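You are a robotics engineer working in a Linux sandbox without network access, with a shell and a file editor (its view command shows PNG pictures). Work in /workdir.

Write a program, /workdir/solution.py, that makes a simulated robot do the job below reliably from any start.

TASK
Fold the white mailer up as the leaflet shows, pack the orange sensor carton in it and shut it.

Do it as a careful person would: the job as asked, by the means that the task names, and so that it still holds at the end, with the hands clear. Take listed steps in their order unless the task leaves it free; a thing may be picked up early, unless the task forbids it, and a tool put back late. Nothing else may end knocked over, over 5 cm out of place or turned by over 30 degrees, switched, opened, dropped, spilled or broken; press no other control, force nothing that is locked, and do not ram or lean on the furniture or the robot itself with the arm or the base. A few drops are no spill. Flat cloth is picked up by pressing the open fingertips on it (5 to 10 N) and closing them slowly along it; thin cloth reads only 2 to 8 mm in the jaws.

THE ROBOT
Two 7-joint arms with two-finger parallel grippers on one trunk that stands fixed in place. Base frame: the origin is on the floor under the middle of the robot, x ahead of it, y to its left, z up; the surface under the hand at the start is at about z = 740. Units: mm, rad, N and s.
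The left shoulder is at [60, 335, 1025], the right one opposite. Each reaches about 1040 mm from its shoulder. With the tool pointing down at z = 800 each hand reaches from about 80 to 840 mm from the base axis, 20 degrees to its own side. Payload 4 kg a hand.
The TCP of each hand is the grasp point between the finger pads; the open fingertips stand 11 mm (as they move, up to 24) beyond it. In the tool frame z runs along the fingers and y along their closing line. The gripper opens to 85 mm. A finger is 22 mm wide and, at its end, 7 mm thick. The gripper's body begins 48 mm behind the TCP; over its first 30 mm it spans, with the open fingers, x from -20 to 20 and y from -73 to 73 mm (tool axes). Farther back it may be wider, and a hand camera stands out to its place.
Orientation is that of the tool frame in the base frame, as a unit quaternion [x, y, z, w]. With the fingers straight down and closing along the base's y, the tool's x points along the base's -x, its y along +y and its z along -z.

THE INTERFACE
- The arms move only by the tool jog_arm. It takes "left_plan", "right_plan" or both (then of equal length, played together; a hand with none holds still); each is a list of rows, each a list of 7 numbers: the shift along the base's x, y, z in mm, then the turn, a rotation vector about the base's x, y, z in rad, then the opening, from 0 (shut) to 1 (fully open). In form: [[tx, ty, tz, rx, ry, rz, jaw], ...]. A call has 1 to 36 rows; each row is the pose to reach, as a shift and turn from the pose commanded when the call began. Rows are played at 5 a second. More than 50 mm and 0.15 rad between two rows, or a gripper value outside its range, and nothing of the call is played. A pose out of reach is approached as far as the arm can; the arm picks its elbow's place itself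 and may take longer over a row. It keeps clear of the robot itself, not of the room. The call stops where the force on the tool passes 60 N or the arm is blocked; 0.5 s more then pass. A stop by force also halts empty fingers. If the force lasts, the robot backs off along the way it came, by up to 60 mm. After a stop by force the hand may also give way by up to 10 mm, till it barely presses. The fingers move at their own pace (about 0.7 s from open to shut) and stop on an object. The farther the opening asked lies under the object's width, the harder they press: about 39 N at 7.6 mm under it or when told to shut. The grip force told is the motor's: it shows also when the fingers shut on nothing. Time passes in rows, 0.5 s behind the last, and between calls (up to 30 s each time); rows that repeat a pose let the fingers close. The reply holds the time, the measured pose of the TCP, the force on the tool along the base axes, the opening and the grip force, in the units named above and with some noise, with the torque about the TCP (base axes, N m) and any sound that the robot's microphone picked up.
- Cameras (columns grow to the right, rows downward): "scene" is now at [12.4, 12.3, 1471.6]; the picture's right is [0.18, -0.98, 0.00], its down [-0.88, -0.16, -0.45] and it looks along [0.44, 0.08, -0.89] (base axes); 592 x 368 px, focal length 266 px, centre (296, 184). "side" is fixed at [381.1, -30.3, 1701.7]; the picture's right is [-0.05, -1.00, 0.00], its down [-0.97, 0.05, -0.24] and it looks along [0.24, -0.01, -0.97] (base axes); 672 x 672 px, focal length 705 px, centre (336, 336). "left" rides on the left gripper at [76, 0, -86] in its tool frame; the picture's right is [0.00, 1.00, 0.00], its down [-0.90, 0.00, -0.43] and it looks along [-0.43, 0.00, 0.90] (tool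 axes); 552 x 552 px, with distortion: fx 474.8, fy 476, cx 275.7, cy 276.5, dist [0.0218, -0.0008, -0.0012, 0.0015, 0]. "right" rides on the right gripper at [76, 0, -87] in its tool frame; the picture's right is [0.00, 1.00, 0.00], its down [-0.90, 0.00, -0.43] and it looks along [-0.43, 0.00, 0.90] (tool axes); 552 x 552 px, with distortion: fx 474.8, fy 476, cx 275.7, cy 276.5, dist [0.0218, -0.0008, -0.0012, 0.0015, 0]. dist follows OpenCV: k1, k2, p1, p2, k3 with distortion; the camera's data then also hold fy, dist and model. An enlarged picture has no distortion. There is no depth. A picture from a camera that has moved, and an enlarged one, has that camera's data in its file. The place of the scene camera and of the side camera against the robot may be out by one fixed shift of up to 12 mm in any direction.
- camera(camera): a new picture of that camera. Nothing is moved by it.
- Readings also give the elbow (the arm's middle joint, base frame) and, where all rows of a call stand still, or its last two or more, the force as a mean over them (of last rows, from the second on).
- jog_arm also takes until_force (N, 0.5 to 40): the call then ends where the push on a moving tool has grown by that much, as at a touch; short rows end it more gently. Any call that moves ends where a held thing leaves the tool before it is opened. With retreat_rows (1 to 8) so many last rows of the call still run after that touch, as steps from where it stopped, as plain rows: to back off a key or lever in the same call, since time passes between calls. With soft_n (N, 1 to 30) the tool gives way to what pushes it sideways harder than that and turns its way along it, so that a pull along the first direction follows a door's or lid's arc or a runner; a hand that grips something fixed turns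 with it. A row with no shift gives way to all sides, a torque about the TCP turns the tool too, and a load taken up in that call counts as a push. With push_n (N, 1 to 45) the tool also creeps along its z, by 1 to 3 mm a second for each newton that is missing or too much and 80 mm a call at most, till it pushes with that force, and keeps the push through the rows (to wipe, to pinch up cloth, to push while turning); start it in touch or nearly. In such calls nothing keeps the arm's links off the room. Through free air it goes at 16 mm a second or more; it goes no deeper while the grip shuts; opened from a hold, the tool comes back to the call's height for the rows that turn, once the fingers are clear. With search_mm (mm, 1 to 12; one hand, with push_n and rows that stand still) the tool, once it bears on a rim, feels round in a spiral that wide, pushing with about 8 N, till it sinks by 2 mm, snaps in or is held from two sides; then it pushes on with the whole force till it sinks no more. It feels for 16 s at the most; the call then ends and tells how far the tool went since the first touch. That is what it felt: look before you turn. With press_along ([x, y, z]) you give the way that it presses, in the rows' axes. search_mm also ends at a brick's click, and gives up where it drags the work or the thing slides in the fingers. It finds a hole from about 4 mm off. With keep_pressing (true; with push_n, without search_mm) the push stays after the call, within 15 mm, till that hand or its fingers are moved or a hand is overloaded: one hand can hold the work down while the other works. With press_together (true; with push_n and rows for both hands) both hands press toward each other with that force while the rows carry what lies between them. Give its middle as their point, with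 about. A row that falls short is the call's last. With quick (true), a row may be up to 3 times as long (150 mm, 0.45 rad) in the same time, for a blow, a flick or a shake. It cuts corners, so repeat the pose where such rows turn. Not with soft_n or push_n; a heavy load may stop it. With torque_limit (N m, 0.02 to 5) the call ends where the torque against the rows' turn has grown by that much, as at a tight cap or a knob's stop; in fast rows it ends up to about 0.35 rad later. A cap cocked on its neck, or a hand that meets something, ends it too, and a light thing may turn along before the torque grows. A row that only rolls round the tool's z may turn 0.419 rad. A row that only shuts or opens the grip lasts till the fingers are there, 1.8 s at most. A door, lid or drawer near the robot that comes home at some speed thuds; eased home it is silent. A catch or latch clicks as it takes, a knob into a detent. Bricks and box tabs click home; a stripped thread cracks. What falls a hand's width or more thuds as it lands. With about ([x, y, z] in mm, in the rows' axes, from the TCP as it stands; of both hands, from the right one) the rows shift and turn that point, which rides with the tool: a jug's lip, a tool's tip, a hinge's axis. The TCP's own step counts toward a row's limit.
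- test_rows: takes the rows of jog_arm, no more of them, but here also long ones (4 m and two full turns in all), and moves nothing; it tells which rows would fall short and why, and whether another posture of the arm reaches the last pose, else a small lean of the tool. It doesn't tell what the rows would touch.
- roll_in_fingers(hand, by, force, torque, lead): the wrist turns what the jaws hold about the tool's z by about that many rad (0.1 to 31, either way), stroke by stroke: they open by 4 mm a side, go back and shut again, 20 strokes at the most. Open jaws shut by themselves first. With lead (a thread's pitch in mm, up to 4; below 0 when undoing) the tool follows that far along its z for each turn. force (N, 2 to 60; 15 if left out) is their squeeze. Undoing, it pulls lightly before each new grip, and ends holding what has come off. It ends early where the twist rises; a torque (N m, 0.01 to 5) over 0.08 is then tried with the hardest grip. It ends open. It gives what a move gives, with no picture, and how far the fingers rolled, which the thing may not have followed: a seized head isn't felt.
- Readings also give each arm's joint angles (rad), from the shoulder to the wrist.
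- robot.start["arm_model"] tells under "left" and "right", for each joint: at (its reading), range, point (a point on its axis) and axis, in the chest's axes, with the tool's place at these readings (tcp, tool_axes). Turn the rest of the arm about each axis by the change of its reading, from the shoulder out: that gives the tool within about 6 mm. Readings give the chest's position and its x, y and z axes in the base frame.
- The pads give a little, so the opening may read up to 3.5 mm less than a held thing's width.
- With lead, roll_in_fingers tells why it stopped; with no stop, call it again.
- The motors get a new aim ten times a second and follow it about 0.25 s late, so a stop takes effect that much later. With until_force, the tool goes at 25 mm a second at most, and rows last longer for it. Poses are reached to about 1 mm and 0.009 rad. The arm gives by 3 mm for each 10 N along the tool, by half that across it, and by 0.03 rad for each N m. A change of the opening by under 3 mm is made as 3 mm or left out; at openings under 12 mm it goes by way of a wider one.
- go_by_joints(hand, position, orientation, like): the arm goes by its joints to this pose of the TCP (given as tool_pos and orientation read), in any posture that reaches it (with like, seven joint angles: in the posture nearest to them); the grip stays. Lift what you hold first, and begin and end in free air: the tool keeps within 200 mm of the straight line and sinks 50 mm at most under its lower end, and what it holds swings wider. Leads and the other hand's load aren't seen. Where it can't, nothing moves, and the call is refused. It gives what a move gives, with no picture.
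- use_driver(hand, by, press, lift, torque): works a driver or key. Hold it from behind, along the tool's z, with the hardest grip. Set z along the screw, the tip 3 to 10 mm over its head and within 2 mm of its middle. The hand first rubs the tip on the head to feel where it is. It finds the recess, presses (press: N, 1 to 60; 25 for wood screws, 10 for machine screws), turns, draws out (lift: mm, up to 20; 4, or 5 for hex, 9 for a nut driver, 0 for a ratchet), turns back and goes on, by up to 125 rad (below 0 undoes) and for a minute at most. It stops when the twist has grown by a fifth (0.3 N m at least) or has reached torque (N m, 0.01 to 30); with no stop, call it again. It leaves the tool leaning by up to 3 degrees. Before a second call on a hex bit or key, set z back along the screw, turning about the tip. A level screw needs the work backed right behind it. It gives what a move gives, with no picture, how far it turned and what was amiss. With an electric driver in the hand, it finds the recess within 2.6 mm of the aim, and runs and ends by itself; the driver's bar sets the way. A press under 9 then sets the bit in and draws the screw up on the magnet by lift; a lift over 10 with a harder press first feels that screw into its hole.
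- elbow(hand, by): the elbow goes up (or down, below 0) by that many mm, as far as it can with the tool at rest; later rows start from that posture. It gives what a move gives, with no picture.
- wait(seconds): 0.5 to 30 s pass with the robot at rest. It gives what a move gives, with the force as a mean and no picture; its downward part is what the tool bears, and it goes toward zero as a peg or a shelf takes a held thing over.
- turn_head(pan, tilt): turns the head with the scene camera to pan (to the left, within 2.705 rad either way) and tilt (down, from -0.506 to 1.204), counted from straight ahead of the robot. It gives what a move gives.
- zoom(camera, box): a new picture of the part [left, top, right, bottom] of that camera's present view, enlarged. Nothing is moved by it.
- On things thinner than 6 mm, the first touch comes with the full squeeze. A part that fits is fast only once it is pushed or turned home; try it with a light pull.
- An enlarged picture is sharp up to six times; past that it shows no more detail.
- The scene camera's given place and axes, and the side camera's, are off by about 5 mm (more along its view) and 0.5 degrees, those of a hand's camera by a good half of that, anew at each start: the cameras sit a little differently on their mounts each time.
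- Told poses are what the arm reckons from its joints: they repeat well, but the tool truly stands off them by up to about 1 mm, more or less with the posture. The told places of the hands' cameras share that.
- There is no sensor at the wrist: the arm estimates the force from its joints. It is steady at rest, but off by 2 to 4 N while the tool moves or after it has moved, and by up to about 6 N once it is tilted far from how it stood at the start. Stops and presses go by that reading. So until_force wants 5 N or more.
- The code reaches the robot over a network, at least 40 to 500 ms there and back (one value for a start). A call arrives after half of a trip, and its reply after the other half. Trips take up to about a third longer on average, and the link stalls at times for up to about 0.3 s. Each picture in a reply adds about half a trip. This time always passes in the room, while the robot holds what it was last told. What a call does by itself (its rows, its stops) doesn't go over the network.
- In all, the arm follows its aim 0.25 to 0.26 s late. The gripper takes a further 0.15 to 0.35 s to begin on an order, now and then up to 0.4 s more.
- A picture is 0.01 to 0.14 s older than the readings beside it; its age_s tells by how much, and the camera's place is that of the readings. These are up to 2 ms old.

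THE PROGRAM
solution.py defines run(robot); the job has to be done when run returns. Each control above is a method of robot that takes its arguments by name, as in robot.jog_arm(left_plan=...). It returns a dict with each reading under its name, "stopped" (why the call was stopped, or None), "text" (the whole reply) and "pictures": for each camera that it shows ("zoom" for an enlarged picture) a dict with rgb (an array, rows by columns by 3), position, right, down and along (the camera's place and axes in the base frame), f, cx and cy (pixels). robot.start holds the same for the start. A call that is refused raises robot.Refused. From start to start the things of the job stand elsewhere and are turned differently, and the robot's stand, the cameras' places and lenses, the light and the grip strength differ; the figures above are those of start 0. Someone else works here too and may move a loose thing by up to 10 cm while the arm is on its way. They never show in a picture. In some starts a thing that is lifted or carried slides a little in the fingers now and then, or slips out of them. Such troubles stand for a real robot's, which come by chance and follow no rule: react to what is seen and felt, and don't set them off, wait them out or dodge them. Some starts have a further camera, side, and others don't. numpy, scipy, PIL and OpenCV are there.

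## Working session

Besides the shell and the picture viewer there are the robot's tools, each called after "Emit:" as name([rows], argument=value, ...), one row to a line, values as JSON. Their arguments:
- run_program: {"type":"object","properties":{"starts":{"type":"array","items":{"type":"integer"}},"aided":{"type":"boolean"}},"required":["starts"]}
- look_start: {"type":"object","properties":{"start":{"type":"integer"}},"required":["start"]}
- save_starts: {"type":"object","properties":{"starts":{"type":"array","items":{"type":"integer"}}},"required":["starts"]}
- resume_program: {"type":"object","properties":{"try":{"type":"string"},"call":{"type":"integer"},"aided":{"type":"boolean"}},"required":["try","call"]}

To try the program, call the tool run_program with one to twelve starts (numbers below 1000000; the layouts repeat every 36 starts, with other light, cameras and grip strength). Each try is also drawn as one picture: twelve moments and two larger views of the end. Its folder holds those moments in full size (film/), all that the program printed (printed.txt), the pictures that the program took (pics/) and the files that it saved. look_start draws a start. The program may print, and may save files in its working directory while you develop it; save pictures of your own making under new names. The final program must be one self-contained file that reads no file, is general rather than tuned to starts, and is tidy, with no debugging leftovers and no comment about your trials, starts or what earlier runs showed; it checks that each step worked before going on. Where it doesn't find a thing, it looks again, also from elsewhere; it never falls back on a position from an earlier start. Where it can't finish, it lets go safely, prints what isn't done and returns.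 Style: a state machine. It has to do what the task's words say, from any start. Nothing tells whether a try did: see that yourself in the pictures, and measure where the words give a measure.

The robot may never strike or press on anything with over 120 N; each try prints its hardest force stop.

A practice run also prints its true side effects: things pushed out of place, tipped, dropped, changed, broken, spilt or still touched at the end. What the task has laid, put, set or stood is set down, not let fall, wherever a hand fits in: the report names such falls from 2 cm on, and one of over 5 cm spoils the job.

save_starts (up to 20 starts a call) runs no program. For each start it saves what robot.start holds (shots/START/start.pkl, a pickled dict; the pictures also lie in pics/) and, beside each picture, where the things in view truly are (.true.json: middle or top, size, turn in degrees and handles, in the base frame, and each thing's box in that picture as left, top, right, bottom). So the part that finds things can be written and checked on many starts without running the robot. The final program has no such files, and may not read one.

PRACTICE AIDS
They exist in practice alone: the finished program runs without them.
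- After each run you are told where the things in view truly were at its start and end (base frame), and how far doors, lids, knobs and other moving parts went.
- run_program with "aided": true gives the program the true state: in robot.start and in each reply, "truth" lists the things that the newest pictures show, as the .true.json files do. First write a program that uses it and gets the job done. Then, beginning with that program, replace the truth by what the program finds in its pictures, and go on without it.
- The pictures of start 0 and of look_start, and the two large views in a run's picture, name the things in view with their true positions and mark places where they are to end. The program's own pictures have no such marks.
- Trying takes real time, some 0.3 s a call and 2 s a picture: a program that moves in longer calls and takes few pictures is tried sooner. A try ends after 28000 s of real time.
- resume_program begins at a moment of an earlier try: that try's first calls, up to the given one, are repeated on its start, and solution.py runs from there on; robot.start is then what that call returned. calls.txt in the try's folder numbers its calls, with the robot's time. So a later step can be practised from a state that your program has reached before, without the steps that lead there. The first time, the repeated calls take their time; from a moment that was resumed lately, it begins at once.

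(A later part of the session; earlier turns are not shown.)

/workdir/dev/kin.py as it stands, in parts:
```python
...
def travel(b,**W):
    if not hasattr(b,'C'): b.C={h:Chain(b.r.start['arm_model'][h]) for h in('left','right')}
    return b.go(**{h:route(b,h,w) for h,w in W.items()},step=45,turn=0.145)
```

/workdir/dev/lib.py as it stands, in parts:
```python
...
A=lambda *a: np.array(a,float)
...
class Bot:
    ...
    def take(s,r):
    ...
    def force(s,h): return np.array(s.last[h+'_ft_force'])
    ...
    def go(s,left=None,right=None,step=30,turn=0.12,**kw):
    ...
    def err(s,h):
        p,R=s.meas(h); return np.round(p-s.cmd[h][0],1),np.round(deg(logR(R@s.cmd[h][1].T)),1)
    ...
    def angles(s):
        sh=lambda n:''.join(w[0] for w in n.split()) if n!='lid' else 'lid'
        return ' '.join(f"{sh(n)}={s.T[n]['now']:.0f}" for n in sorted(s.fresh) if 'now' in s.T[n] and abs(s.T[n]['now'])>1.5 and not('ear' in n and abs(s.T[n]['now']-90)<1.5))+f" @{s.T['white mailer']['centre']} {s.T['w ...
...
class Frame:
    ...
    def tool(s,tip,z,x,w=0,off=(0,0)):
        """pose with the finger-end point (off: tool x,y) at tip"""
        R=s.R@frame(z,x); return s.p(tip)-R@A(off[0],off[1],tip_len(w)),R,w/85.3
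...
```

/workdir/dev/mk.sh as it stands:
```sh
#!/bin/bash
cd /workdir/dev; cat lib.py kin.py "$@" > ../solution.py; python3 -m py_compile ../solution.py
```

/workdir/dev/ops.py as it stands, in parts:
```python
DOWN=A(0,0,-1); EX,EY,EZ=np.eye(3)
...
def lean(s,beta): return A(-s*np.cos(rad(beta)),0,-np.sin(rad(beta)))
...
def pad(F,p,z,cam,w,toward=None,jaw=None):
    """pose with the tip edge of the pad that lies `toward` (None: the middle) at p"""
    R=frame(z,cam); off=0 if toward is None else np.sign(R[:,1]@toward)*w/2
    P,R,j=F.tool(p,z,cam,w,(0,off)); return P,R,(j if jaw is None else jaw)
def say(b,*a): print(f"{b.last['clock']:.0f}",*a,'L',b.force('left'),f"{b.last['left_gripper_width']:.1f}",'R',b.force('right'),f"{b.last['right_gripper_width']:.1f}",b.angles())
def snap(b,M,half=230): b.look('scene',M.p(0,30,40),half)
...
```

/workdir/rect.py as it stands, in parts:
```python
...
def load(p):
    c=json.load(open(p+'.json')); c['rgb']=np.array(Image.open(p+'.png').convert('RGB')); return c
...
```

```bash
cd /workdir; python3 -c "
import json
t=json.load(open('shots/0/pics/000_scene.true.json'))
for x in (t if isinstance(t,list) else t['things']): print(x)
" 2>&1 | cut -c1-420; ls shots/0 shots/0/pics
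```

```text
{'name': 'white mailer', 'centre': [540.0, -113.0, 741.0], 'size': [176.0, 103.0, 3.0], 'yaw': -163.0, 'tilt': 0, 'foot_top_z': [740.0, 743.0], 'box': [339, 125, 381, 172]}
{'name': 'orange sensor carton', 'centre': [610.0, 83.0, 754.0], 'size': [100.0, 42.0, 28.0], 'yaw': -105.0, 'tilt': 0, 'foot_top_z': [740.0, 768.0], 'box': [288, 108, 320, 132]}
{'name': 'white mailer inside', 'top': [541.0, -116.0, 743.0], 'size': [132.0, 76.0], 'yaw': -163.0}
{'name': 'white mailer left front ear', 'centre': [621.0, -8.0, 741.0], 'handles': [[638.0, -6.0, 741.0]], 'moves': 'turns', 'axis': [0.29, -0.96, 0.0], 'pivot': [599.0, -12.0, 741.0], 'now': -0.0, 'shut_open': [90.0, 0.0], 'box': [323, 117, 338, 129]}
{'name': 'white mailer front wall', 'centre': [518.0, -37.0, 741.0], 'moves': 'turns', 'axis': [0.96, 0.29, 0.0], 'pivot': [525.0, -63.0, 741.0], 'now': 0.0, 'shut_open': [90.0, 0.0], 'box': [323, 128, 349, 173]}
{'name': 'white mailer right lid wing', 'centre': [492.0, -291.0, 741.0], 'handles': [[478.0, -306.0, 741.0]], 'moves': 'turns', 'axis': [-0.29, 0.96, 0.0], 'pivot': [511.0, -283.0, 741.0], 'now': 0.0, 'shut_open': [90.0, 0.0], 'box': [398, 161, 426, 176]}
{'name': 'white mailer right back ear', 'centre': [460.0, -218.0, 741.0], 'handles': [[442.0, -219.0, 741.0]], 'moves': 'turns', 'axis': [-0.29, 0.96, 0.0], 'pivot': [482.0, -213.0, 741.0], 'now': 0.0, 'shut_open': [90.0, 0.0], 'box': [382, 166, 399, 181]}
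{'name': 'white mailer lid', 'centre': [585.0, -263.0, 741.0], 'moves': 'turns', 'axis': [-0.96, -0.29, 0.0], 'pivot': [571.0, -215.0, 741.0], 'now': -0.0, 'shut_open': [90.0, 0.0], 'box': [385, 123, 428, 164]}
{'name': 'white mailer back wall', 'centre': [563.0, -188.0, 741.0], 'moves': 'turns', 'axis': [-0.96, -0.29, 0.0], 'pivot': [555.0, -162.0, 741.0], 'now': -0.0, 'shut_open': [90.0, 0.0], 'box': [369, 124, 398, 168]}
{'name': 'white mailer right outer wall', 'centre': [429.0, -146.0, 741.0], 'moves': 'turns', 'axis': [-0.29, 0.96, 0.0], 'pivot': [456.0, -138.0, 741.0], 'now': -0.0, 'shut_open': [90.0, 0.0], 'box': [349, 169, 386, 188]}
{'name': 'white mailer right front ear', 'centre': [415.0, -69.0, 741.0], 'handles': [[400.0, -77.0, 741.0]], 'moves': 'turns', 'axis': [-0.29, 0.96, 0.0], 'pivot': [436.0, -60.0, 741.0], 'now': -0.0, 'shut_open': [90.0, 0.0], 'box': [332, 171, 351, 186]}
{'name': 'white mailer right wall top', 'centre': [399.0, -155.0, 741.0], 'moves': 'turns', 'axis': [-0.29, 0.96, 0.0], 'pivot': [403.0, -154.0, 741.0], 'now': -0.0, 'shut_open': [90.0, 0.0], 'box': [354, 185, 385, 189]}
{'name': 'white mailer tuck flap', 'centre': [606.0, -333.0, 741.0], 'handles': [[611.0, -349.0, 741.0]], 'moves': 'turns', 'axis': [-0.96, -0.29, 0.0], 'pivot': [599.0, -310.0, 741.0], 'now': -0.0, 'shut_open': [90.0, 0.0], 'box': [413, 124, 440, 160]}
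{'name': 'white mailer right inner wall', 'centre': [371.0, -163.0, 741.0], 'handles': [[352.0, -169.0, 741.0]], 'moves': 'turns', 'axis': [-0.29, 0.96, 0.0], 'pivot': [396.0, -155.0, 741.0], 'now': -0.0, 'shut_open': [90.0, 0.0], 'box': [354, 186, 389, 206]}
{'name': 'white mailer left outer wall', 'centre': [651.0, -79.0, 741.0], 'moves': 'turns', 'axis': [0.29, -0.96, 0.0], 'pivot': [625.0, -87.0, 741.0], 'now': -0.0, 'shut_open': [90.0, 0.0], 'box': [336, 112, 368, 127]}
{'name': 'white mailer left wall top', 'centre': [681.0, -71.0, 741.0], 'moves': 'turns', 'axis': [0.29, -0.96, 0.0], 'pivot': [678.0, -72.0, 741.0], 'now': -0.0, 'shut_open': [90.0, 0.0], 'box': [337, 111, 364, 114]}
shots/0:
pics
start.pkl

shots/0/pics:
000_left.json
000_left.png
000_left.true.json
000_right.json
000_right.png
000_right.true.json
000_scene.json
000_scene.png
000_scene.true.json
000_side.json
000_side.png
000_side.true.json
```

```bash
cd /workdir; cat runs/034_start0/printed.txt; echo; cat runs/029_start0/printed.txt; echo; cat runs/030_start0/printed.txt; ls runs/031_start0/pics
```

```text
354 L [-1.8  5.1 27.6] 0.0 R [-1.8  3.6  1.3] 17.7 bw=80 fw=80 lid=8 riw=122 row=90 rwt=49 @[443.0, -105.0, 741.0] -92.0 t0
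356 (array([ 0.2, -0.1, -1.2]), array([ 0.4, -0.4,  0.2])) [-0.026, 0.873, -0.908, 2.477, 2.002, 1.009, 0.602] L [-1.9  4.8 27.2] 0.0 R [0.4 2.3 2.5] 17.1 bw=80 fw=80 lid=8 riw=122 row=90 rwt=52 @[443.0, -105.0, 741.0] -92.0 t0
  (left the tool) 2 3
360 5.2 L [-0.3  3.8  2.8] 0.0 R [-1.4 -2.3 -0.3] 9.9 bw=80 fw=80 lid=8 riw=120 row=90 rwt=58 @[443.0, -105.0, 741.0] -92.0 t0
368 L [0.4 1.3 2.1] 0.0 R [-0.7 -0.7 -0.5] 9.3 bw=80 fw=80 lid=6 riw=119 row=90 rwt=60 tf=-5 @[443.0, -104.0, 742.0] -92.0 t0
370 68 [ 0.6 -0.4  0.5] L [0.7 3.4 2.3] 0.0 R [-0.6 -0.7 -0.5] 9.3 bw=80 fw=80 lid=6 riw=119 row=90 rwt=60 tf=-5 @[443.0, -104.0, 742.0] -92.0 t0
370 65 [ 0.3 -0.6  0.2] L [1.2 2.  2.4] 0.0 R [-0.6 -0.7 -0.2] 9.3 bw=80 fw=80 lid=6 riw=119 row=90 rwt=60 tf=-5 @[443.0, -104.0, 742.0] -92.0 t0
372 62 [ 0.6 -0.7  1.4] L [1.9 2.6 3.9] 0.0 R [-0.5 -0.7 -0.5] 9.3 bw=80 fw=80 lid=6 riw=119 row=90 rwt=60 tf=-5 @[443.0, -104.0, 742.0] -92.0 t0
372 59 [ 0.4 -1.1  3.8] L [1.6 2.3 6.5] 0.0 R [-0.6 -0.6 -0.6] 9.3 bw=80 fw=80 lid=6 riw=119 row=90 rwt=60 tf=-5 @[443.0, -104.0, 742.0] -92.0 t0
373 56 [ 0.4 -1.2  6.1] L [1.8 2.5 9.4] 0.0 R [-0.6 -0.6 -0.6] 9.3 bw=80 fw=80 lid=5 riw=119 row=90 rwt=60 tf=-5 @[443.0, -104.0, 741.0] -92.0 t0
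374 53 [ 0.5 -1.9  8.3] L [ 0.   2.9 12.2] 0.0 R [-0.5 -0.6 -0.5] 9.3 bw=80 fw=80 lid=5 riw=119 row=90 rwt=60 tf=-5 @[443.0, -104.0, 741.0] -92.0 t0
375 50 [ 0.7 -2.6 10.3] L [-0.4  3.2 15.8] 0.0 R [-0.4 -0.7 -0.6] 9.3 bw=80 fw=80 lid=5 riw=119 row=90 rwt=60 tf=-5 @[443.0, -104.0, 741.0] -92.0 t0
376 47 [ 0.9 -3.7 12.8] L [-0.2  1.  18.5] 0.0 R [-0.2 -0.9 -0.5] 9.3 bw=80 fw=80 lid=5 riw=119 row=90 rwt=60 tf=-5 @[443.0, -104.0, 741.0] -92.0 t0
377 44 [ 0.9 -4.  15.8] L [-1.2  2.7 22.5] 0.0 R [ 0.  -1.2 -0.6] 9.3 bw=80 fw=80 lid=5 riw=119 row=90 rwt=61 tf=-5 @[443.0, -104.0, 742.0] -92.0 t0
379 L [0.2 1.2 1.6] 0.0 R [-1.6  0.   0.4] 9.3 bw=80 fw=80 lid=6 riw=119 row=90 rwt=61 tf=-5 @[443.0, -104.0, 742.0] -92.0 t0
381 L [0.1 1.2 1.6] 0.0 R [-1.4  0.7  0.7] 25.2 bw=80 fw=80 lid=6 riw=111 row=89 rwt=49 tf=-5 @[442.0, -111.0, 741.0] -91.0 t0
383 L [0.3 1.2 0.9] 0.0 R [-0.6 -0.2 -1. ] 25.2 bw=80 fw=80 lid=7 riw=110 row=89 rwt=46 tf=-5 @[425.0, -118.0, 802.0] -85.0 t26

355 2 [ 0.  -0.1  2. ] L [-1.9  5.3 27.4] 0.0 R [-0.6 -2.7  8.7] 9.3 bw=80 fw=80 lbe=90 lfe=90 low=1 lid=8 rbe=90 rfe=90 riw=121 row=90 rwt=58 @[443.0, -105.0, 741.0] -92.0 t0
356 4 [ 0.  -0.1  4. ] L [-1.9  5.2 27.6] 0.0 R [-0.9 -2.9 10.5] 9.3 bw=80 fw=80 lbe=90 lfe=90 low=1 lid=8 rbe=90 rfe=90 riw=121 row=90 rwt=58 @[443.0, -105.0, 741.0] -92.0 t0
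356 6 [0.1 0.  6. ] L [-1.7  5.1 27.5] 0.0 R [-1.6 -3.4 15.2] 9.3 bw=80 fw=80 lbe=90 lfe=90 low=1 lid=8 rbe=90 rfe=90 riw=121 row=90 rwt=58 @[443.0, -105.0, 741.0] -92.0 t0
357 8 [0.1 0.  8. ] L [-1.7  5.2 27.4] 0.0 R [-2.5 -4.  19.9] 9.3 bw=80 fw=80 lbe=90 lfe=90 low=1 lid=8 rbe=90 rfe=90 riw=121 row=90 rwt=58 @[443.0, -104.0, 741.0] -92.0 t0
358 10 [0.1 0.  9.9] L [-1.6  5.1 27.4] 0.0 R [-3.2 -4.6 24.3] 9.3 bw=80 fw=80 lbe=90 lfe=90 low=1 lid=8 rbe=90 rfe=90 riw=121 row=90 rwt=59 @[443.0, -104.0, 741.0] -92.0 t0
359 12 [ 0.2  0.  11.9] L [-1.5  5.  27.1] 0.0 R [-4.  -5.4 29.4] 9.3 bw=80 fw=80 lbe=90 lfe=90 low=1 lid=8 rbe=90 rfe=90 riw=120 row=90 rwt=59 @[443.0, -104.0, 741.0] -92.0 t0
360 14 [ 0.2  0.  13.9] L [-1.3  5.1 27.2] 0.0 R [-4.7 -6.  34. ] 9.3 bw=80 fw=80 lbe=90 lfe=90 low=1 lid=8 rbe=90 rfe=90 riw=120 row=90 rwt=59 @[443.0, -104.0, 741.0] -92.0 t0
361 16 [ 0.3  0.1 15.8] L [-1.3  5.  27. ] 0.0 R [-5.5 -6.8 39. ] 9.3 bw=80 fw=80 lbe=90 lfe=90 low=1 lid=8 rbe=90 rfe=90 riw=120 row=90 rwt=60 @[443.0, -104.0, 741.0] -92.0 t0
362 L [-1.8  5.3 27.8] 0.0 R [-1.4 -3.2 12.4] 9.3 bw=80 fw=80 lbe=90 lfe=90 low=1 lid=8 rbe=90 rfe=90 riw=120 row=90 rwt=60 @[443.0, -104.0, 741.0] -92.0 t0
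364 L [-1.7  5.3 27.7] 0.0 R [-1.5  2.2  1.6] 26.1 bw=80 fw=80 lbe=90 lfe=90 low=1 lid=8 rbe=89 rfe=89 riw=115 row=90 rwt=50 @[443.0, -104.0, 741.0] -92.0 t0
365 L [-1.6  5.1 27.5] 0.0 R [-0.5  0.   0.4] 26.1 bw=80 fw=80 lbe=90 lfe=90 low=1 lid=8 rbe=88 rfe=88 riw=73 rwt=33 @[443.0, -105.0, 741.0] -92.0 t0

354 L [-2.6  3.9 27.2] 0.0 R [-0.2  3.4 -1.5] 17.7 bw=80 fw=80 lbe=90 lfe=90 low=1 lid=8 rbe=90 rfe=90 riw=123 row=90 rwt=44 @[443.0, -105.0, 741.0] -92.0 t0
355 18.1 L [-2.6  3.7 27.2] 0.0 R [-1.6  3.1 -0.7] 10.4 bw=80 fw=80 lbe=90 lfe=90 low=1 lid=8 rbe=90 rfe=90 riw=123 row=90 rwt=53 @[443.0, -105.0, 741.0] -92.0 t0
356 3 [-0.7 -0.1  0.4] 15.2 L [-2.4  3.5 26.9] 0.0 R [-2.8  1.1  3.2] 9.3 bw=80 fw=80 lbe=90 lfe=90 low=1 lid=8 rbe=90 rfe=90 riw=122 row=90 rwt=57 @[443.0, -105.0, 741.0] -92.0 t0
357 6 [-0.7 -0.2  3.2] 13.9 L [-2.3  3.6 26.8] 0.0 R [-4.   0.4 10.6] 9.3 bw=80 fw=80 lbe=90 lfe=90 low=1 lid=8 rbe=90 rfe=90 riw=121 row=90 rwt=59 @[443.0, -105.0, 741.0] -92.0 t0
358 9 [-0.6 -0.2  6.1] 14.5 L [-2.   3.3 26.7] 0.0 R [-5.2 -0.8 18.1] 9.3 bw=80 fw=80 lbe=90 lfe=90 low=1 lid=8 rbe=90 rfe=90 riw=120 row=90 rwt=60 @[443.0, -105.0, 741.0] -92.0 t0
359 12 [-0.3  0.1  7.5] 14.8 L [-1.9  3.3 26.6] 0.0 R [-5.6 -1.  21.4] 9.3 bw=80 fw=80 lbe=90 lfe=90 low=1 lid=8 rbe=90 rfe=90 riw=119 row=90 rwt=60 @[443.0, -105.0, 741.0] -92.0 t0
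360 15 [ 0.1 -0.2  8.4] 15.6 L [-2.   3.3 26.6] 0.0 R [-4.2 -1.5 23.7] 9.3 bw=80 fw=80 lbe=90 lfe=90 low=1 lid=8 rbe=90 rfe=90 riw=119 row=90 rwt=60 @[443.0, -105.0, 741.0] -91.0 t0
360 18 [ 0.4 -0.1  8.6] 15.7 L [-2.   3.3 26.6] 0.0 R [-3.8 -0.6 24.6] 9.3 bw=80 fw=80 lbe=90 lfe=90 low=1 lid=8 rbe=90 rfe=90 riw=119 row=90 rwt=61 @[443.0, -105.0, 741.0] -91.0 t0
361 21 [ 1.  -0.3  8.3] 15.8 L [-1.9  3.2 26.5] 0.0 R [-4.8 -1.2 24.7] 9.3 bw=80 fw=80 lbe=90 lfe=90 low=1 lid=8 rbe=90 rfe=90 riw=119 row=90 rwt=61 @[443.0, -105.0, 741.0] -91.0 t0
362 L [-2.3  3.5 27.3] 0.0 R [0.5 0.2 3.2] 9.3 bw=80 fw=80 lbe=90 lfe=90 low=1 lid=8 rbe=90 rfe=90 riw=119 row=90 rwt=61 @[443.0, -105.0, 741.0] -91.0 t0
364 L [-2.2  3.5 26.9] 0.0 R [-0.7  0.8  3. ] 25.5 bw=80 fw=80 lbe=90 lfe=90 low=1 lid=8 rbe=89 rfe=89 riw=115 row=90 rwt=52 @[443.0, -105.0, 741.0] -91.0 t0
365 L [-2.3  3.7 26.8] 0.0 R [-0.9  0.3 -0.2] 25.2 bw=80 fw=80 lbe=90 lfe=90 low=1 lid=8 rbe=87 rfe=87 riw=73 row=52 rwt=33 @[443.0, -105.0, 741.0] -91.0 t0
175_right.json
175_right.png
176_zoom.json
176_zoom.png
178_right.json
178_right.png
179_zoom.json
179_zoom.png
183_right.json
183_right.png
184_zoom.json
184_zoom.png
```

View /workdir/runs/034_start0/pics/236_zoom.png

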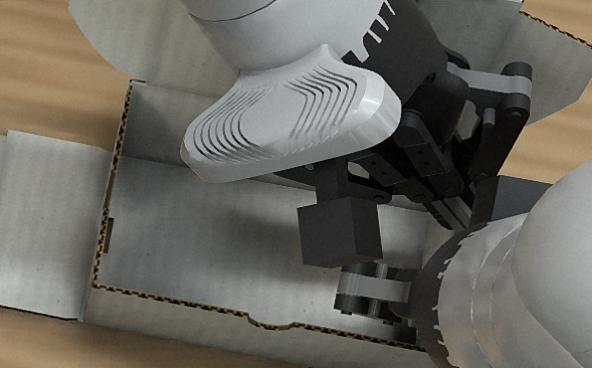

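```bash
cd /workdir
cat > dev/e4.py <<'E'
def run(robot):
    b=Bot(robot); b.take(b.r.wait(seconds=.5)); M=Frame(443,-105,rad(-92)); h,g='right','left'; s=1
    def F(z,j,lam=28,y=-15):
        u=A(0,-np.sin(rad(lam)),np.cos(rad(lam)))
        return pad(M,A(s*85,y,z),-u,-EY,10,None,j/85.3)
    b.go(**{h:[F(24,16,0,-12)]*2}); say(b)
    b.go(**{h:[F(20,16)]},turn=.08); say(b,b.err(h),b.last['right_joint angles'])
    b.go(**{h:[F(20,12)]*3}); say(b,b.last['right_grip_force'])
    p,R=b.cmd[g]; b.go(left=[(p+A(0,20,150),R,0)])
    G=lambda z,x=86:M.tool((s*x,12,z),lean(-s,50),-EY)
    travel(b,left=G(140,0)); b.go(left=[G(80)]); say(b)
    for z in(65,62,59,56,53,50,47,44,41):
        b.go(left=[G(z)],step=8); say(b,z,b.err(g)[0])
    b.go(left=[G(80),G(140,0)]); say(b)
    b.go(**{h:[F(20,25)]*3}); say(b)
    b.go(**{h:[F(110,25,20)]}); say(b)
    snap(b,M,150)
E
dev/mk.sh ops.py e4.py
```

```text
(no output)
```

Emit:
resume_program(try="runs/028_start0", call=173, aided=true)

```text
start 0: the program ran to its end; ended at 380 s after 21 calls; force stops 0; side effects: mailer right side is still touched; mailer right inner is still touched; mailer front is still touched; picture: runs/035_start0/film.png
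truly, at the start (base frame, mm): white mailer middle [540.0, -113.0, 741.0], turned -163.0 degrees; orange sensor carton middle [610.0, 83.0, 754.0], turned -105.0 degrees; white mailer inside top [541.0, -116.0, 743.0], turned -163.0 degrees; white mailer left front ear middle [621.0, -8.0, 741.0], turned to -0.0 degrees (shut 90.0, open 0.0); white mailer front wall middle [518.0, -37.0, 741.0], turned to 0.0 degrees (shut 90.0, open 0.0); white mailer right lid wing middle [492.0, -291.0, 741.0], turned to 0.0 degrees (shut 90.0, open 0.0); white mailer right back ear middle [460.0, -218.0, 741.0], turned to 0.0 degrees (shut 90.0, open 0.0); white mailer lid middle [585.0, -263.0, 741.0], turned to -0.0 degrees (shut 90.0, open 0.0); white mailer back wall middle [563.0, -188.0, 741.0], turned to -0.0 degrees (shut 90.0, open 0.0); white mailer right outer wall middle [429.0, -146.0, 741.0], turned to -0.0 degrees (shut 90.0, open 0.0); white mailer right front ear middle [415.0, -69.0, 741.0], turned to -0.0 degrees (shut 90.0, open 0.0); white mailer right wall top middle [399.0, -155.0, 741.0], turned to -0.0 degrees (shut 90.0, open 0.0); white mailer tuck flap middle [606.0, -333.0, 741.0], turned to -0.0 degrees (shut 90.0, open 0.0); white mailer right inner wall middle [371.0, -163.0, 741.0], turned to -0.0 degrees (shut 90.0, open 0.0); white mailer left outer wall middle [651.0, -79.0, 741.0], turned to -0.0 degrees (shut 90.0, open 0.0); white mailer left wall top middle [681.0, -71.0, 741.0], turned to -0.0 degrees (shut 90.0, open 0.0)
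truly, at the end (base frame, mm): white mailer middle [427.0, -120.0, 802.0], turned -86.0 degrees; orange sensor carton middle [720.0, 170.0, 754.0], turned -90.0 degrees; white mailer inside top [431.0, -120.0, 802.0], turned -86.0 degrees; white mailer right front ear middle [412.0, -194.0, 862.0], turned to 89.2 degrees (shut 90.0, open 0.0); white mailer right inner wall middle [444.0, -182.0, 851.0], turned to 108.9 degrees (shut 90.0, open 0.0); white mailer right outer wall middle [443.0, -199.0, 848.0], turned to 88.9 degrees (shut 90.0, open 0.0); white mailer right wall top middle [453.0, -190.0, 874.0], turned to 47.4 degrees (shut 90.0, open 0.0); white mailer lid middle [524.0, -97.0, 872.0], turned to 6.7 degrees (shut 90.0, open 0.0); white mailer front wall middle [385.0, -112.0, 847.0], turned to 80.2 degrees (shut 90.0, open 0.0); white mailer back wall middle [489.0, -115.0, 806.0], turned to 80.2 degrees (shut 90.0, open 0.0); white mailer left front ear middle [401.0, -28.0, 821.0], turned to 85.9 degrees (shut 90.0, open 0.0); white mailer left back ear middle [464.0, -31.0, 796.0], turned to 89.6 degrees (shut 90.0, open 0.0); white mailer left lid wing middle [518.0, -3.0, 850.0], turned to 0.0 degrees (shut 90.0, open 0.0); white mailer tuck flap middle [556.0, -79.0, 936.0], turned to -3.8 degrees (shut 90.0, open 0.0); white mailer right lid wing middle [530.0, -190.0, 895.0], turned to 0.0 degrees (shut 90.0, open 0.0); white mailer left outer wall middle [420.0, -7.0, 776.0], turned to 1.8 degrees (shut 90.0, open 0.0)
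truly, parts that move: white mailer left front ear turns from 90 (shut) to 0 (open) degrees: -0 at the start, -0 to 89.7 on the way, 85.9 at the end; white mailer front wall turns from 90 (shut) to 0 (open) degrees: 0 at the start, 0 to 80.7 on the way, 80.2 at the end; white mailer right lid wing turns from 90 (shut) to 0 (open) degrees: 0 at the start, 0 to 0 on the way, 0 at the end; white mailer right back ear turns from 90 (shut) to 0 (open) degrees: 0 at the start, 0 to 0 on the way, 0 at the end; white mailer lid turns from 90 (shut) to 0 (open) degrees: -0 at the start, -0 to 8.3 on the way, 6.7 at the end; white mailer back wall turns from 90 (shut) to 0 (open) degrees: -0 at the start, -0 to 80.6 on the way, 80.2 at the end; white mailer right outer wall turns from 90 (shut) to 0 (open) degrees: -0 at the start, -0 to 90.5 on the way, 88.9 at the end; white mailer right front ear turns from 90 (shut) to 0 (open) degrees: -0 at the start, -0 to 90 on the way, 89.2 at the end
354 L [-1.8  5.1 27.6] 0.0 R [-1.8  3.6  1.3] 17.7 bw=80 fw=80 lid=8 riw=122 row=90 rwt=49 @[443.0, -105.0, 741.0] -92.0 t0
356 (array([ 0.2, -0.1, -1.2]), array([ 0.4, -0.4,  0.2])) [-0.026, 0.873, -0.908, 2.477, 2.002, 1.009, 0.602] L [-1.9  4.8 27.2] 0.0 R [0.4 2.3 2.5] 17.1 bw=80 fw=80 lid=8 riw=122 row=90 rwt=52 @[443.0, -105.0, 741.0] -92.0 t0
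357 1.7 L [-1.8  4.8 27.6] 0.0 R [ 0.6  3.1 -0.7] 12.8 bw=80 fw=80 lid=8 riw=122 row=90 rwt=54 @[443.0, -105.0, 741.0] -92.0 t0
365 L [0.7 1.2 0.3] 0.0 R [-0.6  0.2  1. ] 13.3 bw=80 fw=80 lfe=86 lid=7 riw=120 row=90 rwt=54 tf=-4 @[443.0, -107.0, 742.0] -91.0 t0
366 65 [-1.7  1.4 -6.3] L [-1.4  4.7 12.6] 0.0 R [ 0.5 -1.3  0. ] 13.3 bw=80 fw=80 lfe=86 lid=7 riw=120 row=90 rwt=55 tf=-4 @[443.0, -108.0, 744.0] -92.0 t1
367 62 [-1.6  1.3 -3.6] L [-1.5  5.8 15.9] 0.0 R [ 0.9 -2.1  0.1] 13.3 bw=80 fw=80 lfe=86 lid=7 riw=119 row=90 rwt=55 tf=-4 @[443.0, -108.0, 744.0] -92.0 t1
368 59 [-1.3  0.9 -0.9] L [-2.5  6.9 20.2] 0.0 R [ 1.1 -2.8 -0.1] 12.8 bw=80 fw=80 lfe=86 lid=7 riw=118 row=90 rwt=57 tf=-4 @[444.0, -108.0, 744.0] -92.0 t2
369 56 [-1.2  0.7  1.7] L [-3.4  7.7 23.7] 0.0 R [ 1.4 -3.3 -0.2] 12.8 bw=80 fw=80 lfe=86 lid=7 riw=116 row=90 rwt=60 tf=-4 @[444.0, -108.0, 745.0] -92.0 t2
370 53 [-1.   0.3  4.2] L [-4.9  9.  27.4] 0.0 R [ 1.6 -5.5  0.2] 12.8 bw=80 fw=80 lfe=86 lid=7 riw=113 row=90 rwt=63 tf=-4 @[445.0, -108.0, 745.0] -92.0 t2
371 50 [-0.9  0.1  7. ] L [-4.9  9.7 30.1] 0.0 R [ 1.8 -5.5  0.3] 12.8 bw=80 fw=80 lfe=86 lid=7 riw=113 row=90 rwt=64 tf=-4 @[445.0, -108.0, 745.0] -92.0 t3
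372 47 [-0.   0.7  8.6] L [-5.7 11.6 30.9] 0.0 R [ 1.4 -7.7  1.4] 13.3 bw=81 fw=81 lfe=86 lid=6 riw=112 row=90 rwt=65 tf=-4 @[445.0, -108.0, 747.0] -93.0 t4
373 44 [ -0.4   3.6 -12.6] L [0.9 5.3 1.8] 0.0 R [-0.4 -2.5 -0.1] 12.8 bw=81 fw=81 lfe=86 lid=6 riw=119 row=90 rwt=60 tf=-4 @[456.0, -110.0, 747.0] -100.0 t3
374 41 [ -0.    4.2 -13. ] L [1.5 4.5 2.2] 0.0 R [-0.7 -2.3 -0.1] 12.8 bw=81 fw=81 lfe=86 lid=6 riw=119 row=90 rwt=61 tf=-4 @[456.0, -110.0, 746.0] -100.0 t3
376 L [1.6 0.5 1.9] 0.0 R [-0.2  0.6  0. ] 12.5 bw=81 fw=81 lfe=86 lid=7 riw=119 row=90 rwt=58 tf=-4 @[448.0, -108.0, 742.0] -95.0 t0
378 L [1.6 0.5 1.9] 0.0 R [-1.6  0.1  0.7] 25.5 bw=81 fw=81 lfe=86 lid=7 riw=110 row=89 rwt=51 tf=-4 @[446.0, -113.0, 741.0] -94.0 t0
380 L [1.9 0.8 2.5] 0.0 R [-1.6 -0.3 -0.6] 25.5 bw=80 fw=80 lfe=86 low=2 lid=7 riw=109 row=89 rwt=47 tf=-4 @[427.0, -120.0, 802.0] -86.0 t26
```

```bash
cd /workdir; sed -n '150,176p' runs/028_start0/calls.txt | cut -c1-150
```

```text
150 316.3 s jog_arm
151 320.1 s jog_arm
152 321.6 s jog_arm
153 323.4 s jog_arm
154 325.3 s jog_arm
155 326.3 s jog_arm
156 330.0 s wait
157 332.2 s jog_arm
158 333.8 s jog_arm
159 335.5 s jog_arm
160 336.9 s jog_arm
161 338.4 s jog_arm
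162 339.4 s jog_arm
163 340.5 s jog_arm
164 341.6 s jog_arm
165 342.6 s jog_arm
166 343.7 s jog_arm
167 344.7 s jog_arm
168 345.8 s jog_arm
169 345.9 s camera
170 346.2 s zoom
171 347.8 s jog_arm
172 349.4 s jog_arm
173 350.9 s jog_arm
174 352.6 s jog_arm
175 354.9 s jog_arm
176 356.5 s jog_arm
```

```bash
cd /workdir; cat > dev/e4.py <<'E'
def run(robot):
    b=Bot(robot); b.take(b.r.wait(seconds=.5)); M=Frame(442,-104,rad(-92)); h,g='right','left'; s=1; y=-12
    F=lambda x,z,o=44,jaw=None:pad(M,A(s*x,y,z),DOWN,-EY,o,-s*EX,jaw)
    b.go(**{h:[F(185,125),F(185,69)]})
    for p in((150,69),(120,69),(105,69),(97,68),(90,67),(83,66),(75,63),(66,57),(58,48),(54,38),(54,28)):
        b.go(**{h:[F(*p)]},step=8); say(b,p,b.err(h)[0])
    for p in((61,26,30),(71,24,20),(77,22,14),(80,22,10,0)):
        r=b.go(**{h:[F(*p),F(*p)]},step=8); say(b,p)
    b.go(**{h:[F(78,22,14)]*3}); say(b,'14')
    b.go(**{h:[F(70,22,30)]*3}); say(b,'30')
    b.go(**{h:[F(70,110,30)]}); say(b,'free')
    snap(b,M,150)
E
dev/mk.sh ops.py e4.py
```

```text
(no output)
```

Emit:
resume_program(try="runs/028_start0", call=157, aided=true)

```text
start 0: the program ran to its end; ended at 368 s after 23 calls; force stops 0; side effects: mailer is still touched; picture: runs/036_start0/film.png
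truly, at the start (base frame, mm): white mailer middle [540.0, -113.0, 741.0], turned -163.0 degrees; orange sensor carton middle [610.0, 83.0, 754.0], turned -105.0 degrees; white mailer inside top [541.0, -116.0, 743.0], turned -163.0 degrees; white mailer left front ear middle [621.0, -8.0, 741.0], turned to -0.0 degrees (shut 90.0, open 0.0); white mailer front wall middle [518.0, -37.0, 741.0], turned to 0.0 degrees (shut 90.0, open 0.0); white mailer right lid wing middle [492.0, -291.0, 741.0], turned to 0.0 degrees (shut 90.0, open 0.0); white mailer right back ear middle [460.0, -218.0, 741.0], turned to 0.0 degrees (shut 90.0, open 0.0); white mailer lid middle [585.0, -263.0, 741.0], turned to -0.0 degrees (shut 90.0, open 0.0); white mailer back wall middle [563.0, -188.0, 741.0], turned to -0.0 degrees (shut 90.0, open 0.0); white mailer right outer wall middle [429.0, -146.0, 741.0], turned to -0.0 degrees (shut 90.0, open 0.0); white mailer right front ear middle [415.0, -69.0, 741.0], turned to -0.0 degrees (shut 90.0, open 0.0); white mailer right wall top middle [399.0, -155.0, 741.0], turned to -0.0 degrees (shut 90.0, open 0.0); white mailer tuck flap middle [606.0, -333.0, 741.0], turned to -0.0 degrees (shut 90.0, open 0.0); white mailer right inner wall middle [371.0, -163.0, 741.0], turned to -0.0 degrees (shut 90.0, open 0.0); white mailer left outer wall middle [651.0, -79.0, 741.0], turned to -0.0 degrees (shut 90.0, open 0.0); white mailer left wall top middle [681.0, -71.0, 741.0], turned to -0.0 degrees (shut 90.0, open 0.0)
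truly, at the end (base frame, mm): white mailer middle [443.0, -105.0, 741.0], turned -92.0 degrees; orange sensor carton middle [720.0, 170.0, 754.0], turned -90.0 degrees; white mailer inside top [447.0, -105.0, 743.0], turned -92.0 degrees; white mailer left front ear middle [411.0, -19.0, 771.0], turned to 89.7 degrees (shut 90.0, open 0.0); white mailer left back ear middle [480.0, -21.0, 771.0], turned to 89.8 degrees (shut 90.0, open 0.0); white mailer right inner wall middle [439.0, -213.0, 811.0], turned to 75.7 degrees (shut 90.0, open 0.0); white mailer front wall middle [386.0, -103.0, 768.0], turned to 78.9 degrees (shut 90.0, open 0.0); white mailer left outer wall middle [447.0, 11.0, 742.0], turned to 0.8 degrees (shut 90.0, open 0.0); white mailer back wall middle [500.0, -107.0, 769.0], turned to 79.0 degrees (shut 90.0, open 0.0); white mailer right lid wing middle [504.0, -204.0, 846.0], turned to 0.0 degrees (shut 90.0, open 0.0); white mailer right wall top middle [439.0, -228.0, 788.0], turned to 1.5 degrees (shut 90.0, open 0.0); white mailer left wall top middle [448.0, 42.0, 742.0], turned to -0.4 degrees (shut 90.0, open 0.0); white mailer right front ear middle [406.0, -189.0, 771.0], turned to 88.5 degrees (shut 90.0, open 0.0); white mailer right outer wall middle [440.0, -210.0, 764.0], turned to 52.9 degrees (shut 90.0, open 0.0); white mailer right back ear middle [475.0, -191.0, 771.0], turned to 88.5 degrees (shut 90.0, open 0.0); white mailer lid middle [507.0, -107.0, 845.0], turned to 8.3 degrees (shut 90.0, open 0.0)
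truly, parts that move: white mailer left front ear turns from 90 (shut) to 0 (open) degrees: -0 at the start, -0 to 89.7 on the way, 89.7 at the end; white mailer front wall turns from 90 (shut) to 0 (open) degrees: 0 at the start, 0 to 79.2 on the way, 78.9 at the end; white mailer right lid wing turns from 90 (shut) to 0 (open) degrees: 0 at the start, 0 to 0 on the way, 0 at the end; white mailer right back ear turns from 90 (shut) to 0 (open) degrees: 0 at the start, 0 to 109.6 on the way, 88.5 at the end; white mailer lid turns from 90 (shut) to 0 (open) degrees: -0 at the start, -0 to 8.3 on the way, 8.3 at the end; white mailer back wall turns from 90 (shut) to 0 (open) degrees: -0 at the start, -0 to 79.3 on the way, 79 at the end; white mailer right outer wall turns from 90 (shut) to 0 (open) degrees: -0 at the start, -0.1 to 93.6 on the way, 52.9 at the end; white mailer right front ear turns from 90 (shut) to 0 (open) degrees: -0 at the start, -0 to 108.8 on the way, 88.5 at the end
 L [-2.5  6.1 28.1] 0.0 R [-1.1 -1.8  0.9] 44.1 bw=79 fw=79 lid=8 riw=37 row=68 rwt=3 @[443.0, -104.0, 741.0] -92.0 t0
340 (105, 69) [-0.7  0.8 -0.1] L [-2.4  6.  27.8] 0.0 R [-3.1 -2.5  2.8] 44.1 bw=79 fw=79 lid=8 riw=37 row=80 rwt=3 @[443.0, -104.0, 741.0] -92.0 t0
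341 (97, 68) [-0.8 -0.4  0.2] L [-2.5  6.  28. ] 0.0 R [-0.3 -2.   1.6] 44.1 bw=79 fw=79 lid=8 riw=36 row=86 rwt=3 @[443.0, -104.0, 741.0] -92.0 t0
342 (90, 67) [-0.5  0.2 -0.2] L [-2.3  6.  28. ] 0.0 R [-1.  -3.3  2.4] 43.5 bw=79 fw=79 lid=8 rbe=94 rfe=94 riw=39 row=91 rwt=5 @[443.0, -104.0, 741.0] -92.0 t0
343 (83, 66) [-0.5 -0.2  0.1] L [-2.4  6.  28. ] 0.0 R [ 0.3 -3.5  1.2] 44.1 bw=79 fw=79 lid=8 rbe=106 rfe=106 riw=41 row=93 rwt=7 @[443.0, -104.0, 741.0] -92.0 t0
344 (75, 63) [-0.9 -0.2  0.5] L [-2.3  5.8 28. ] 0.0 R [-0.6 -4.3  1.9] 44.7 bw=79 fw=79 lid=8 rbe=107 rfe=107 riw=49 row=93 rwt=9 @[443.0, -104.0, 741.0] -92.0 t0
345 (66, 57) [-0.6  0.2  1.1] L [-2.3  5.7 27.8] 0.0 R [ 0.1 -3.3  5.8] 45.5 bw=79 fw=79 lid=8 rbe=109 rfe=109 riw=59 row=94 rwt=11 @[443.0, -104.0, 741.0] -92.0 t0
346 (58, 48) [-0.6 -0.3  1.3] L [-2.3  5.8 27.9] 0.0 R [-0.4 -2.3  5.5] 46.7 bw=79 fw=79 lid=8 rbe=110 rfe=109 riw=70 row=94 rwt=13 @[443.0, -104.0, 741.0] -92.0 t0
347 (54, 38) [-0.3  1.   1.6] L [-2.2  5.7 28. ] 0.0 R [ 0.2 -1.7  5.3] 47.6 bw=79 fw=79 lid=8 rbe=110 rfe=109 riw=80 row=94 rwt=15 @[443.0, -104.0, 741.0] -92.0 t0
348 (54, 28) [-0.3  1.8  2. ] L [-2.2  5.6 27.9] 0.0 R [-0.7 -0.1  7.1] 48.7 bw=79 fw=79 lid=8 rbe=102 rfe=102 riw=94 row=92 rwt=14 @[443.0, -104.0, 741.0] -92.0 t0
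354 (61, 26, 30) L [-1.9  5.7 27.8] 0.0 R [-0.5 -5.8  7. ] 36.0 bw=79 fw=79 lid=8 riw=120 row=91 @[443.0, -104.0, 741.0] -92.0 t0
355 (71, 24, 20) L [-1.9  5.5 27.8] 0.0 R [-0.8 -2.6  9.4] 34.8 bw=79 fw=79 lid=8 riw=125 row=89 @[443.0, -104.0, 741.0] -92.0 t0
356 (77, 22, 14) L [-1.8  5.7 27.9] 0.0 R [-1.2 -0.5 12.9] 35.1 bw=79 fw=79 lid=8 riw=128 row=88 @[443.0, -104.0, 741.0] -92.0 t0
357 (80, 22, 10, 0) L [-1.7  5.6 27.8] 0.0 R [-1.5  1.  12.6] 35.1 bw=79 fw=79 lid=8 riw=128 row=87 @[443.0, -104.0, 741.0] -92.0 t0
364 14 L [-1.8  5.5 27.9] 0.0 R [0.  0.1 1.3] 35.1 bw=79 fw=79 lid=8 riw=127 row=87 @[443.0, -104.0, 741.0] -92.0 t0
365 30 L [-1.6  5.3 27.6] 0.0 R [-2.2  0.6  9.7] 36.0 bw=79 fw=79 lid=8 rbe=88 rfe=88 riw=122 row=86 rwt=3 @[443.0, -104.0, 741.0] -92.0 t0
  (left the tool) 2 3
368 free L [1.1 2.2 3.3] 0.0 R [-0.5  0.4  0. ] 28.7 bw=79 fw=79 lid=8 rbe=88 rfe=88 riw=76 row=53 @[443.0, -105.0, 741.0] -92.0 t0
```

```bash
cd /workdir
cat > dev/e4.py <<'E'
def run(robot):
    b=Bot(robot); b.take(b.r.wait(seconds=.5)); M=Frame(442,-104,rad(-92)); h,g='right','left'; s=1; y=-12
    F=lambda x,z,o=44,jaw=None:pad(M,A(s*x,y,z),DOWN,-EY,o,-s*EX,jaw)
    C=lambda x,z:F(x,z,0)
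    b.go(**{h:[C(175,125),C(175,68),C(110,68)]})
    for p in((95,68),(88,68),(82,66),(77,62),(74,56),(73,50),(74,44),(76,38),(79,32)):
        b.go(**{h:[C(*p)]},step=8); say(b,p,b.err(h)[0])
    b.take(b.r.wait(seconds=3))
    b.go(**{h:[C(74,50),C(85,75),C(130,110)]},step=12); say(b,'free')
E
dev/mk.sh ops.py e4.py
```

```text
(no output)
```

Emit:
resume_program(try="runs/028_start0", call=157, aided=true)

```text
start 0: the program ran to its end; ended at 350 s after 13 calls; force stops 0; side effects: mailer is still touched; picture: runs/037_start0/film.png
truly, at the start (base frame, mm): white mailer middle [540.0, -113.0, 741.0], turned -163.0 degrees; orange sensor carton middle [610.0, 83.0, 754.0], turned -105.0 degrees; white mailer inside top [541.0, -116.0, 743.0], turned -163.0 degrees; white mailer left front ear middle [621.0, -8.0, 741.0], turned to -0.0 degrees (shut 90.0, open 0.0); white mailer front wall middle [518.0, -37.0, 741.0], turned to 0.0 degrees (shut 90.0, open 0.0); white mailer right lid wing middle [492.0, -291.0, 741.0], turned to 0.0 degrees (shut 90.0, open 0.0); white mailer right back ear middle [460.0, -218.0, 741.0], turned to 0.0 degrees (shut 90.0, open 0.0); white mailer lid middle [585.0, -263.0, 741.0], turned to -0.0 degrees (shut 90.0, open 0.0); white mailer back wall middle [563.0, -188.0, 741.0], turned to -0.0 degrees (shut 90.0, open 0.0); white mailer right outer wall middle [429.0, -146.0, 741.0], turned to -0.0 degrees (shut 90.0, open 0.0); white mailer right front ear middle [415.0, -69.0, 741.0], turned to -0.0 degrees (shut 90.0, open 0.0); white mailer right wall top middle [399.0, -155.0, 741.0], turned to -0.0 degrees (shut 90.0, open 0.0); white mailer tuck flap middle [606.0, -333.0, 741.0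], turned to -0.0 degrees (shut 90.0, open 0.0); white mailer right inner wall middle [371.0, -163.0, 741.0], turned to -0.0 degrees (shut 90.0, open 0.0); white mailer left outer wall middle [651.0, -79.0, 741.0], turned to -0.0 degrees (shut 90.0, open 0.0); white mailer left wall top middle [681.0, -71.0, 741.0], turned to -0.0 degrees (shut 90.0, open 0.0)
truly, at the end (base frame, mm): white mailer middle [443.0, -104.0, 741.0], turned -92.0 degrees; orange sensor carton middle [720.0, 170.0, 754.0], turned -90.0 degrees; white mailer inside top [447.0, -105.0, 743.0], turned -92.0 degrees; white mailer left front ear middle [406.0, -18.0, 774.0], turned to 89.7 degrees (shut 90.0, open 0.0); white mailer left back ear middle [485.0, -21.0, 774.0], turned to 89.8 degrees (shut 90.0, open 0.0); white mailer right inner wall middle [440.0, -200.0, 814.0], turned to -2.9 degrees (shut 90.0, open 0.0); white mailer front wall middle [382.0, -103.0, 767.0], turned to 69.8 degrees (shut 90.0, open 0.0); white mailer left outer wall middle [446.0, 12.0, 742.0], turned to 0.9 degrees (shut 90.0, open 0.0); white mailer back wall middle [504.0, -106.0, 767.0], turned to 68.9 degrees (shut 90.0, open 0.0); white mailer right wall top middle [440.0, -219.0, 791.0], turned to 74.0 degrees (shut 90.0, open 0.0); white mailer left wall top middle [447.0, 42.0, 742.0], turned to -0.4 degrees (shut 90.0, open 0.0); white mailer right lid wing middle [523.0, -204.0, 842.0], turned to 0.0 degrees (shut 90.0, open 0.0); white mailer right front ear middle [401.0, -188.0, 774.0], turned to 90.1 degrees (shut 90.0, open 0.0); white mailer right outer wall middle [440.0, -207.0, 765.0], turned to 58.3 degrees (shut 90.0, open 0.0); white mailer right back ear middle [481.0, -191.0,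 774.0], turned to 89.6 degrees (shut 90.0, open 0.0); white mailer lid middle [525.0, -107.0, 842.0], turned to 8.3 degrees (shut 90.0, open 0.0)
truly, parts that move: white mailer left front ear turns from 90 (shut) to 0 (open) degrees: -0 at the start, -0 to 89.7 on the way, 89.7 at the end; white mailer front wall turns from 90 (shut) to 0 (open) degrees: 0 at the start, 0 to 79.2 on the way, 69.8 at the end; white mailer right lid wing turns from 90 (shut) to 0 (open) degrees: 0 at the start, 0 to 0 on the way, 0 at the end; white mailer right back ear turns from 90 (shut) to 0 (open) degrees: 0 at the start, 0 to 158 on the way, 89.6 at the end; white mailer lid turns from 90 (shut) to 0 (open) degrees: -0 at the start, -0 to 8.3 on the way, 8.3 at the end; white mailer back wall turns from 90 (shut) to 0 (open) degrees: -0 at the start, -0 to 79.3 on the way, 68.9 at the end; white mailer right outer wall turns from 90 (shut) to 0 (open) degrees: -0 at the start, -0 to 102 on the way, 58.3 at the end; white mailer right front ear turns from 90 (shut) to 0 (open) degrees: -0 at the start, -0 to 158.6 on the way, 90.1 at the end
336 (95, 68) [0.  0.4 0.4] L [-2.7  6.1 27.9] 0.0 R [-1.3 -2.2  2.1] 0.0 bw=79 fw=79 lid=8 riw=36 row=88 rwt=3 @[442.0, -104.0, 741.0] -92.0 t0
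337 (88, 68) [ 0.4 -0.4  1. ] L [-2.6  6.2 27.9] 0.0 R [-1.  -2.2  1.4] 0.0 bw=79 fw=79 lid=8 riw=38 row=91 rwt=5 @[442.0, -104.0, 741.0] -92.0 t0
338 (82, 66) [-0.  -0.9  1.3] L [-2.6  6.2 28.1] 0.0 R [-0.5 -4.6  2.2] 0.0 bw=79 fw=79 lid=8 rbe=109 rfe=108 riw=43 row=93 rwt=9 @[442.0, -104.0, 741.0] -92.0 t0
339 (77, 62) [-0.  -1.8  2.7] L [-2.4  6.  28. ] 0.0 R [-1.2 -5.3  6.6] 0.0 bw=79 fw=79 lid=8 rbe=125 rfe=124 riw=58 row=95 rwt=14 @[442.0, -104.0, 741.0] -92.0 t0
340 (74, 56) [0.2 0.9 5.4] L [-2.3  6.  27.9] 0.0 R [-1.6 -3.3 13.1] 0.0 bw=77 fw=77 lid=8 rbe=139 rfe=138 riw=53 row=98 rwt=35 @[443.0, -104.0, 741.0] -92.0 t0
341 (73, 50) [0.2 1.7 8.4] L [-2.1  5.8 27.6] 0.0 R [-2.8 -1.7 19.7] 0.0 bw=76 fw=76 lid=8 rbe=139 rfe=137 riw=30 row=98 rwt=65 @[443.0, -104.0, 741.0] -92.0 t0
342 (74, 44) [ 0.2  3.3 13.4] L [-1.9  5.6 27.4] 0.0 R [-5.9 -1.3 31.9] 0.0 bw=76 fw=77 lid=8 rbe=140 rfe=140 riw=16 row=99 rwt=72 @[443.0, -104.0, 741.0] -92.0 t0
342 (76, 38) [ 0.3  5.3 19. ] L [-1.6  5.2 26.9] 0.0 R [-7.5 -0.5 43.9] 0.0 bw=75 fw=77 lid=8 rbe=139 rfe=142 riw=7 row=99 rwt=76 @[443.0, -104.0, 741.0] -92.0 t0
343 (79, 32) [ 0.2  8.1 24.6] L [-1.5  5.1 26.9] 0.0 R [-7.7  3.4 53.9] 0.0 bw=75 fw=78 lid=8 rbe=139 rfe=143 row=99 rwt=80 @[443.0, -104.0, 741.0] -92.0 t0
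350 free L [-2.   5.4 28. ] 0.0 R [-1.8  0.3 -0.1] 0.0 bw=69 fw=70 lid=8 riw=-3 row=58 rwt=74 @[443.0, -104.0, 741.0] -92.0 t0
```

```bash
cd /workdir
cat > dev/e4.py <<'E'
def run(robot):
    b=Bot(robot); b.take(b.r.wait(seconds=.5)); M=Frame(442,-104,rad(-92)); h,g='right','left'; s=1; y=-12
    F=lambda x,z,o=44,jaw=None:pad(M,A(s*x,y,z),DOWN,-EY,o,-s*EX,jaw)
    C=lambda x,z:F(x,z,0)
    def say(b,*a): print(*a,b.force(h),f"{b.last[h+'_gripper_width']:.1f}",b.angles().split('@')[0].replace('lid=8',''))
    b.go(**{h:[C(175,125),C(175,68),C(110,68),C(88,68),C(82,66)]})
    for p in((77,62),(75,57),(80,57),(85,56),(85,53),(84,50),(83,47)):
        b.go(**{h:[C(*p)]},step=8); say(b,p)
    b.take(b.r.wait(seconds=4))
    b.go(**{h:[C(84,58),C(95,70),C(130,90),C(160,125)]},step=12); say(b,'free')
    b.go(**{h:[F(185,125),F(185,60)]})
    for p in((150,62),(125,72),(100,78),(80,76),(64,68),(56,56),(54,42),(56,28)):
        b.go(**{h:[F(*p)]},step=8); say(b,p)
    for p in((61,26,30),(71,24,20),(77,22,14),(80,22,10,0)):
        r=b.go(**{h:[F(*p),F(*p)]},step=8); say(b,p)
    b.go(**{h:[F(78,22,14)]*3}); say(b,'14')
    b.go(**{h:[F(70,22,30)]*3}); say(b,'30')
    b.go(**{h:[F(70,110,30)]}); say(b,'free')
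E
dev/mk.sh ops.py e4.py
```

```text
(no output)
```

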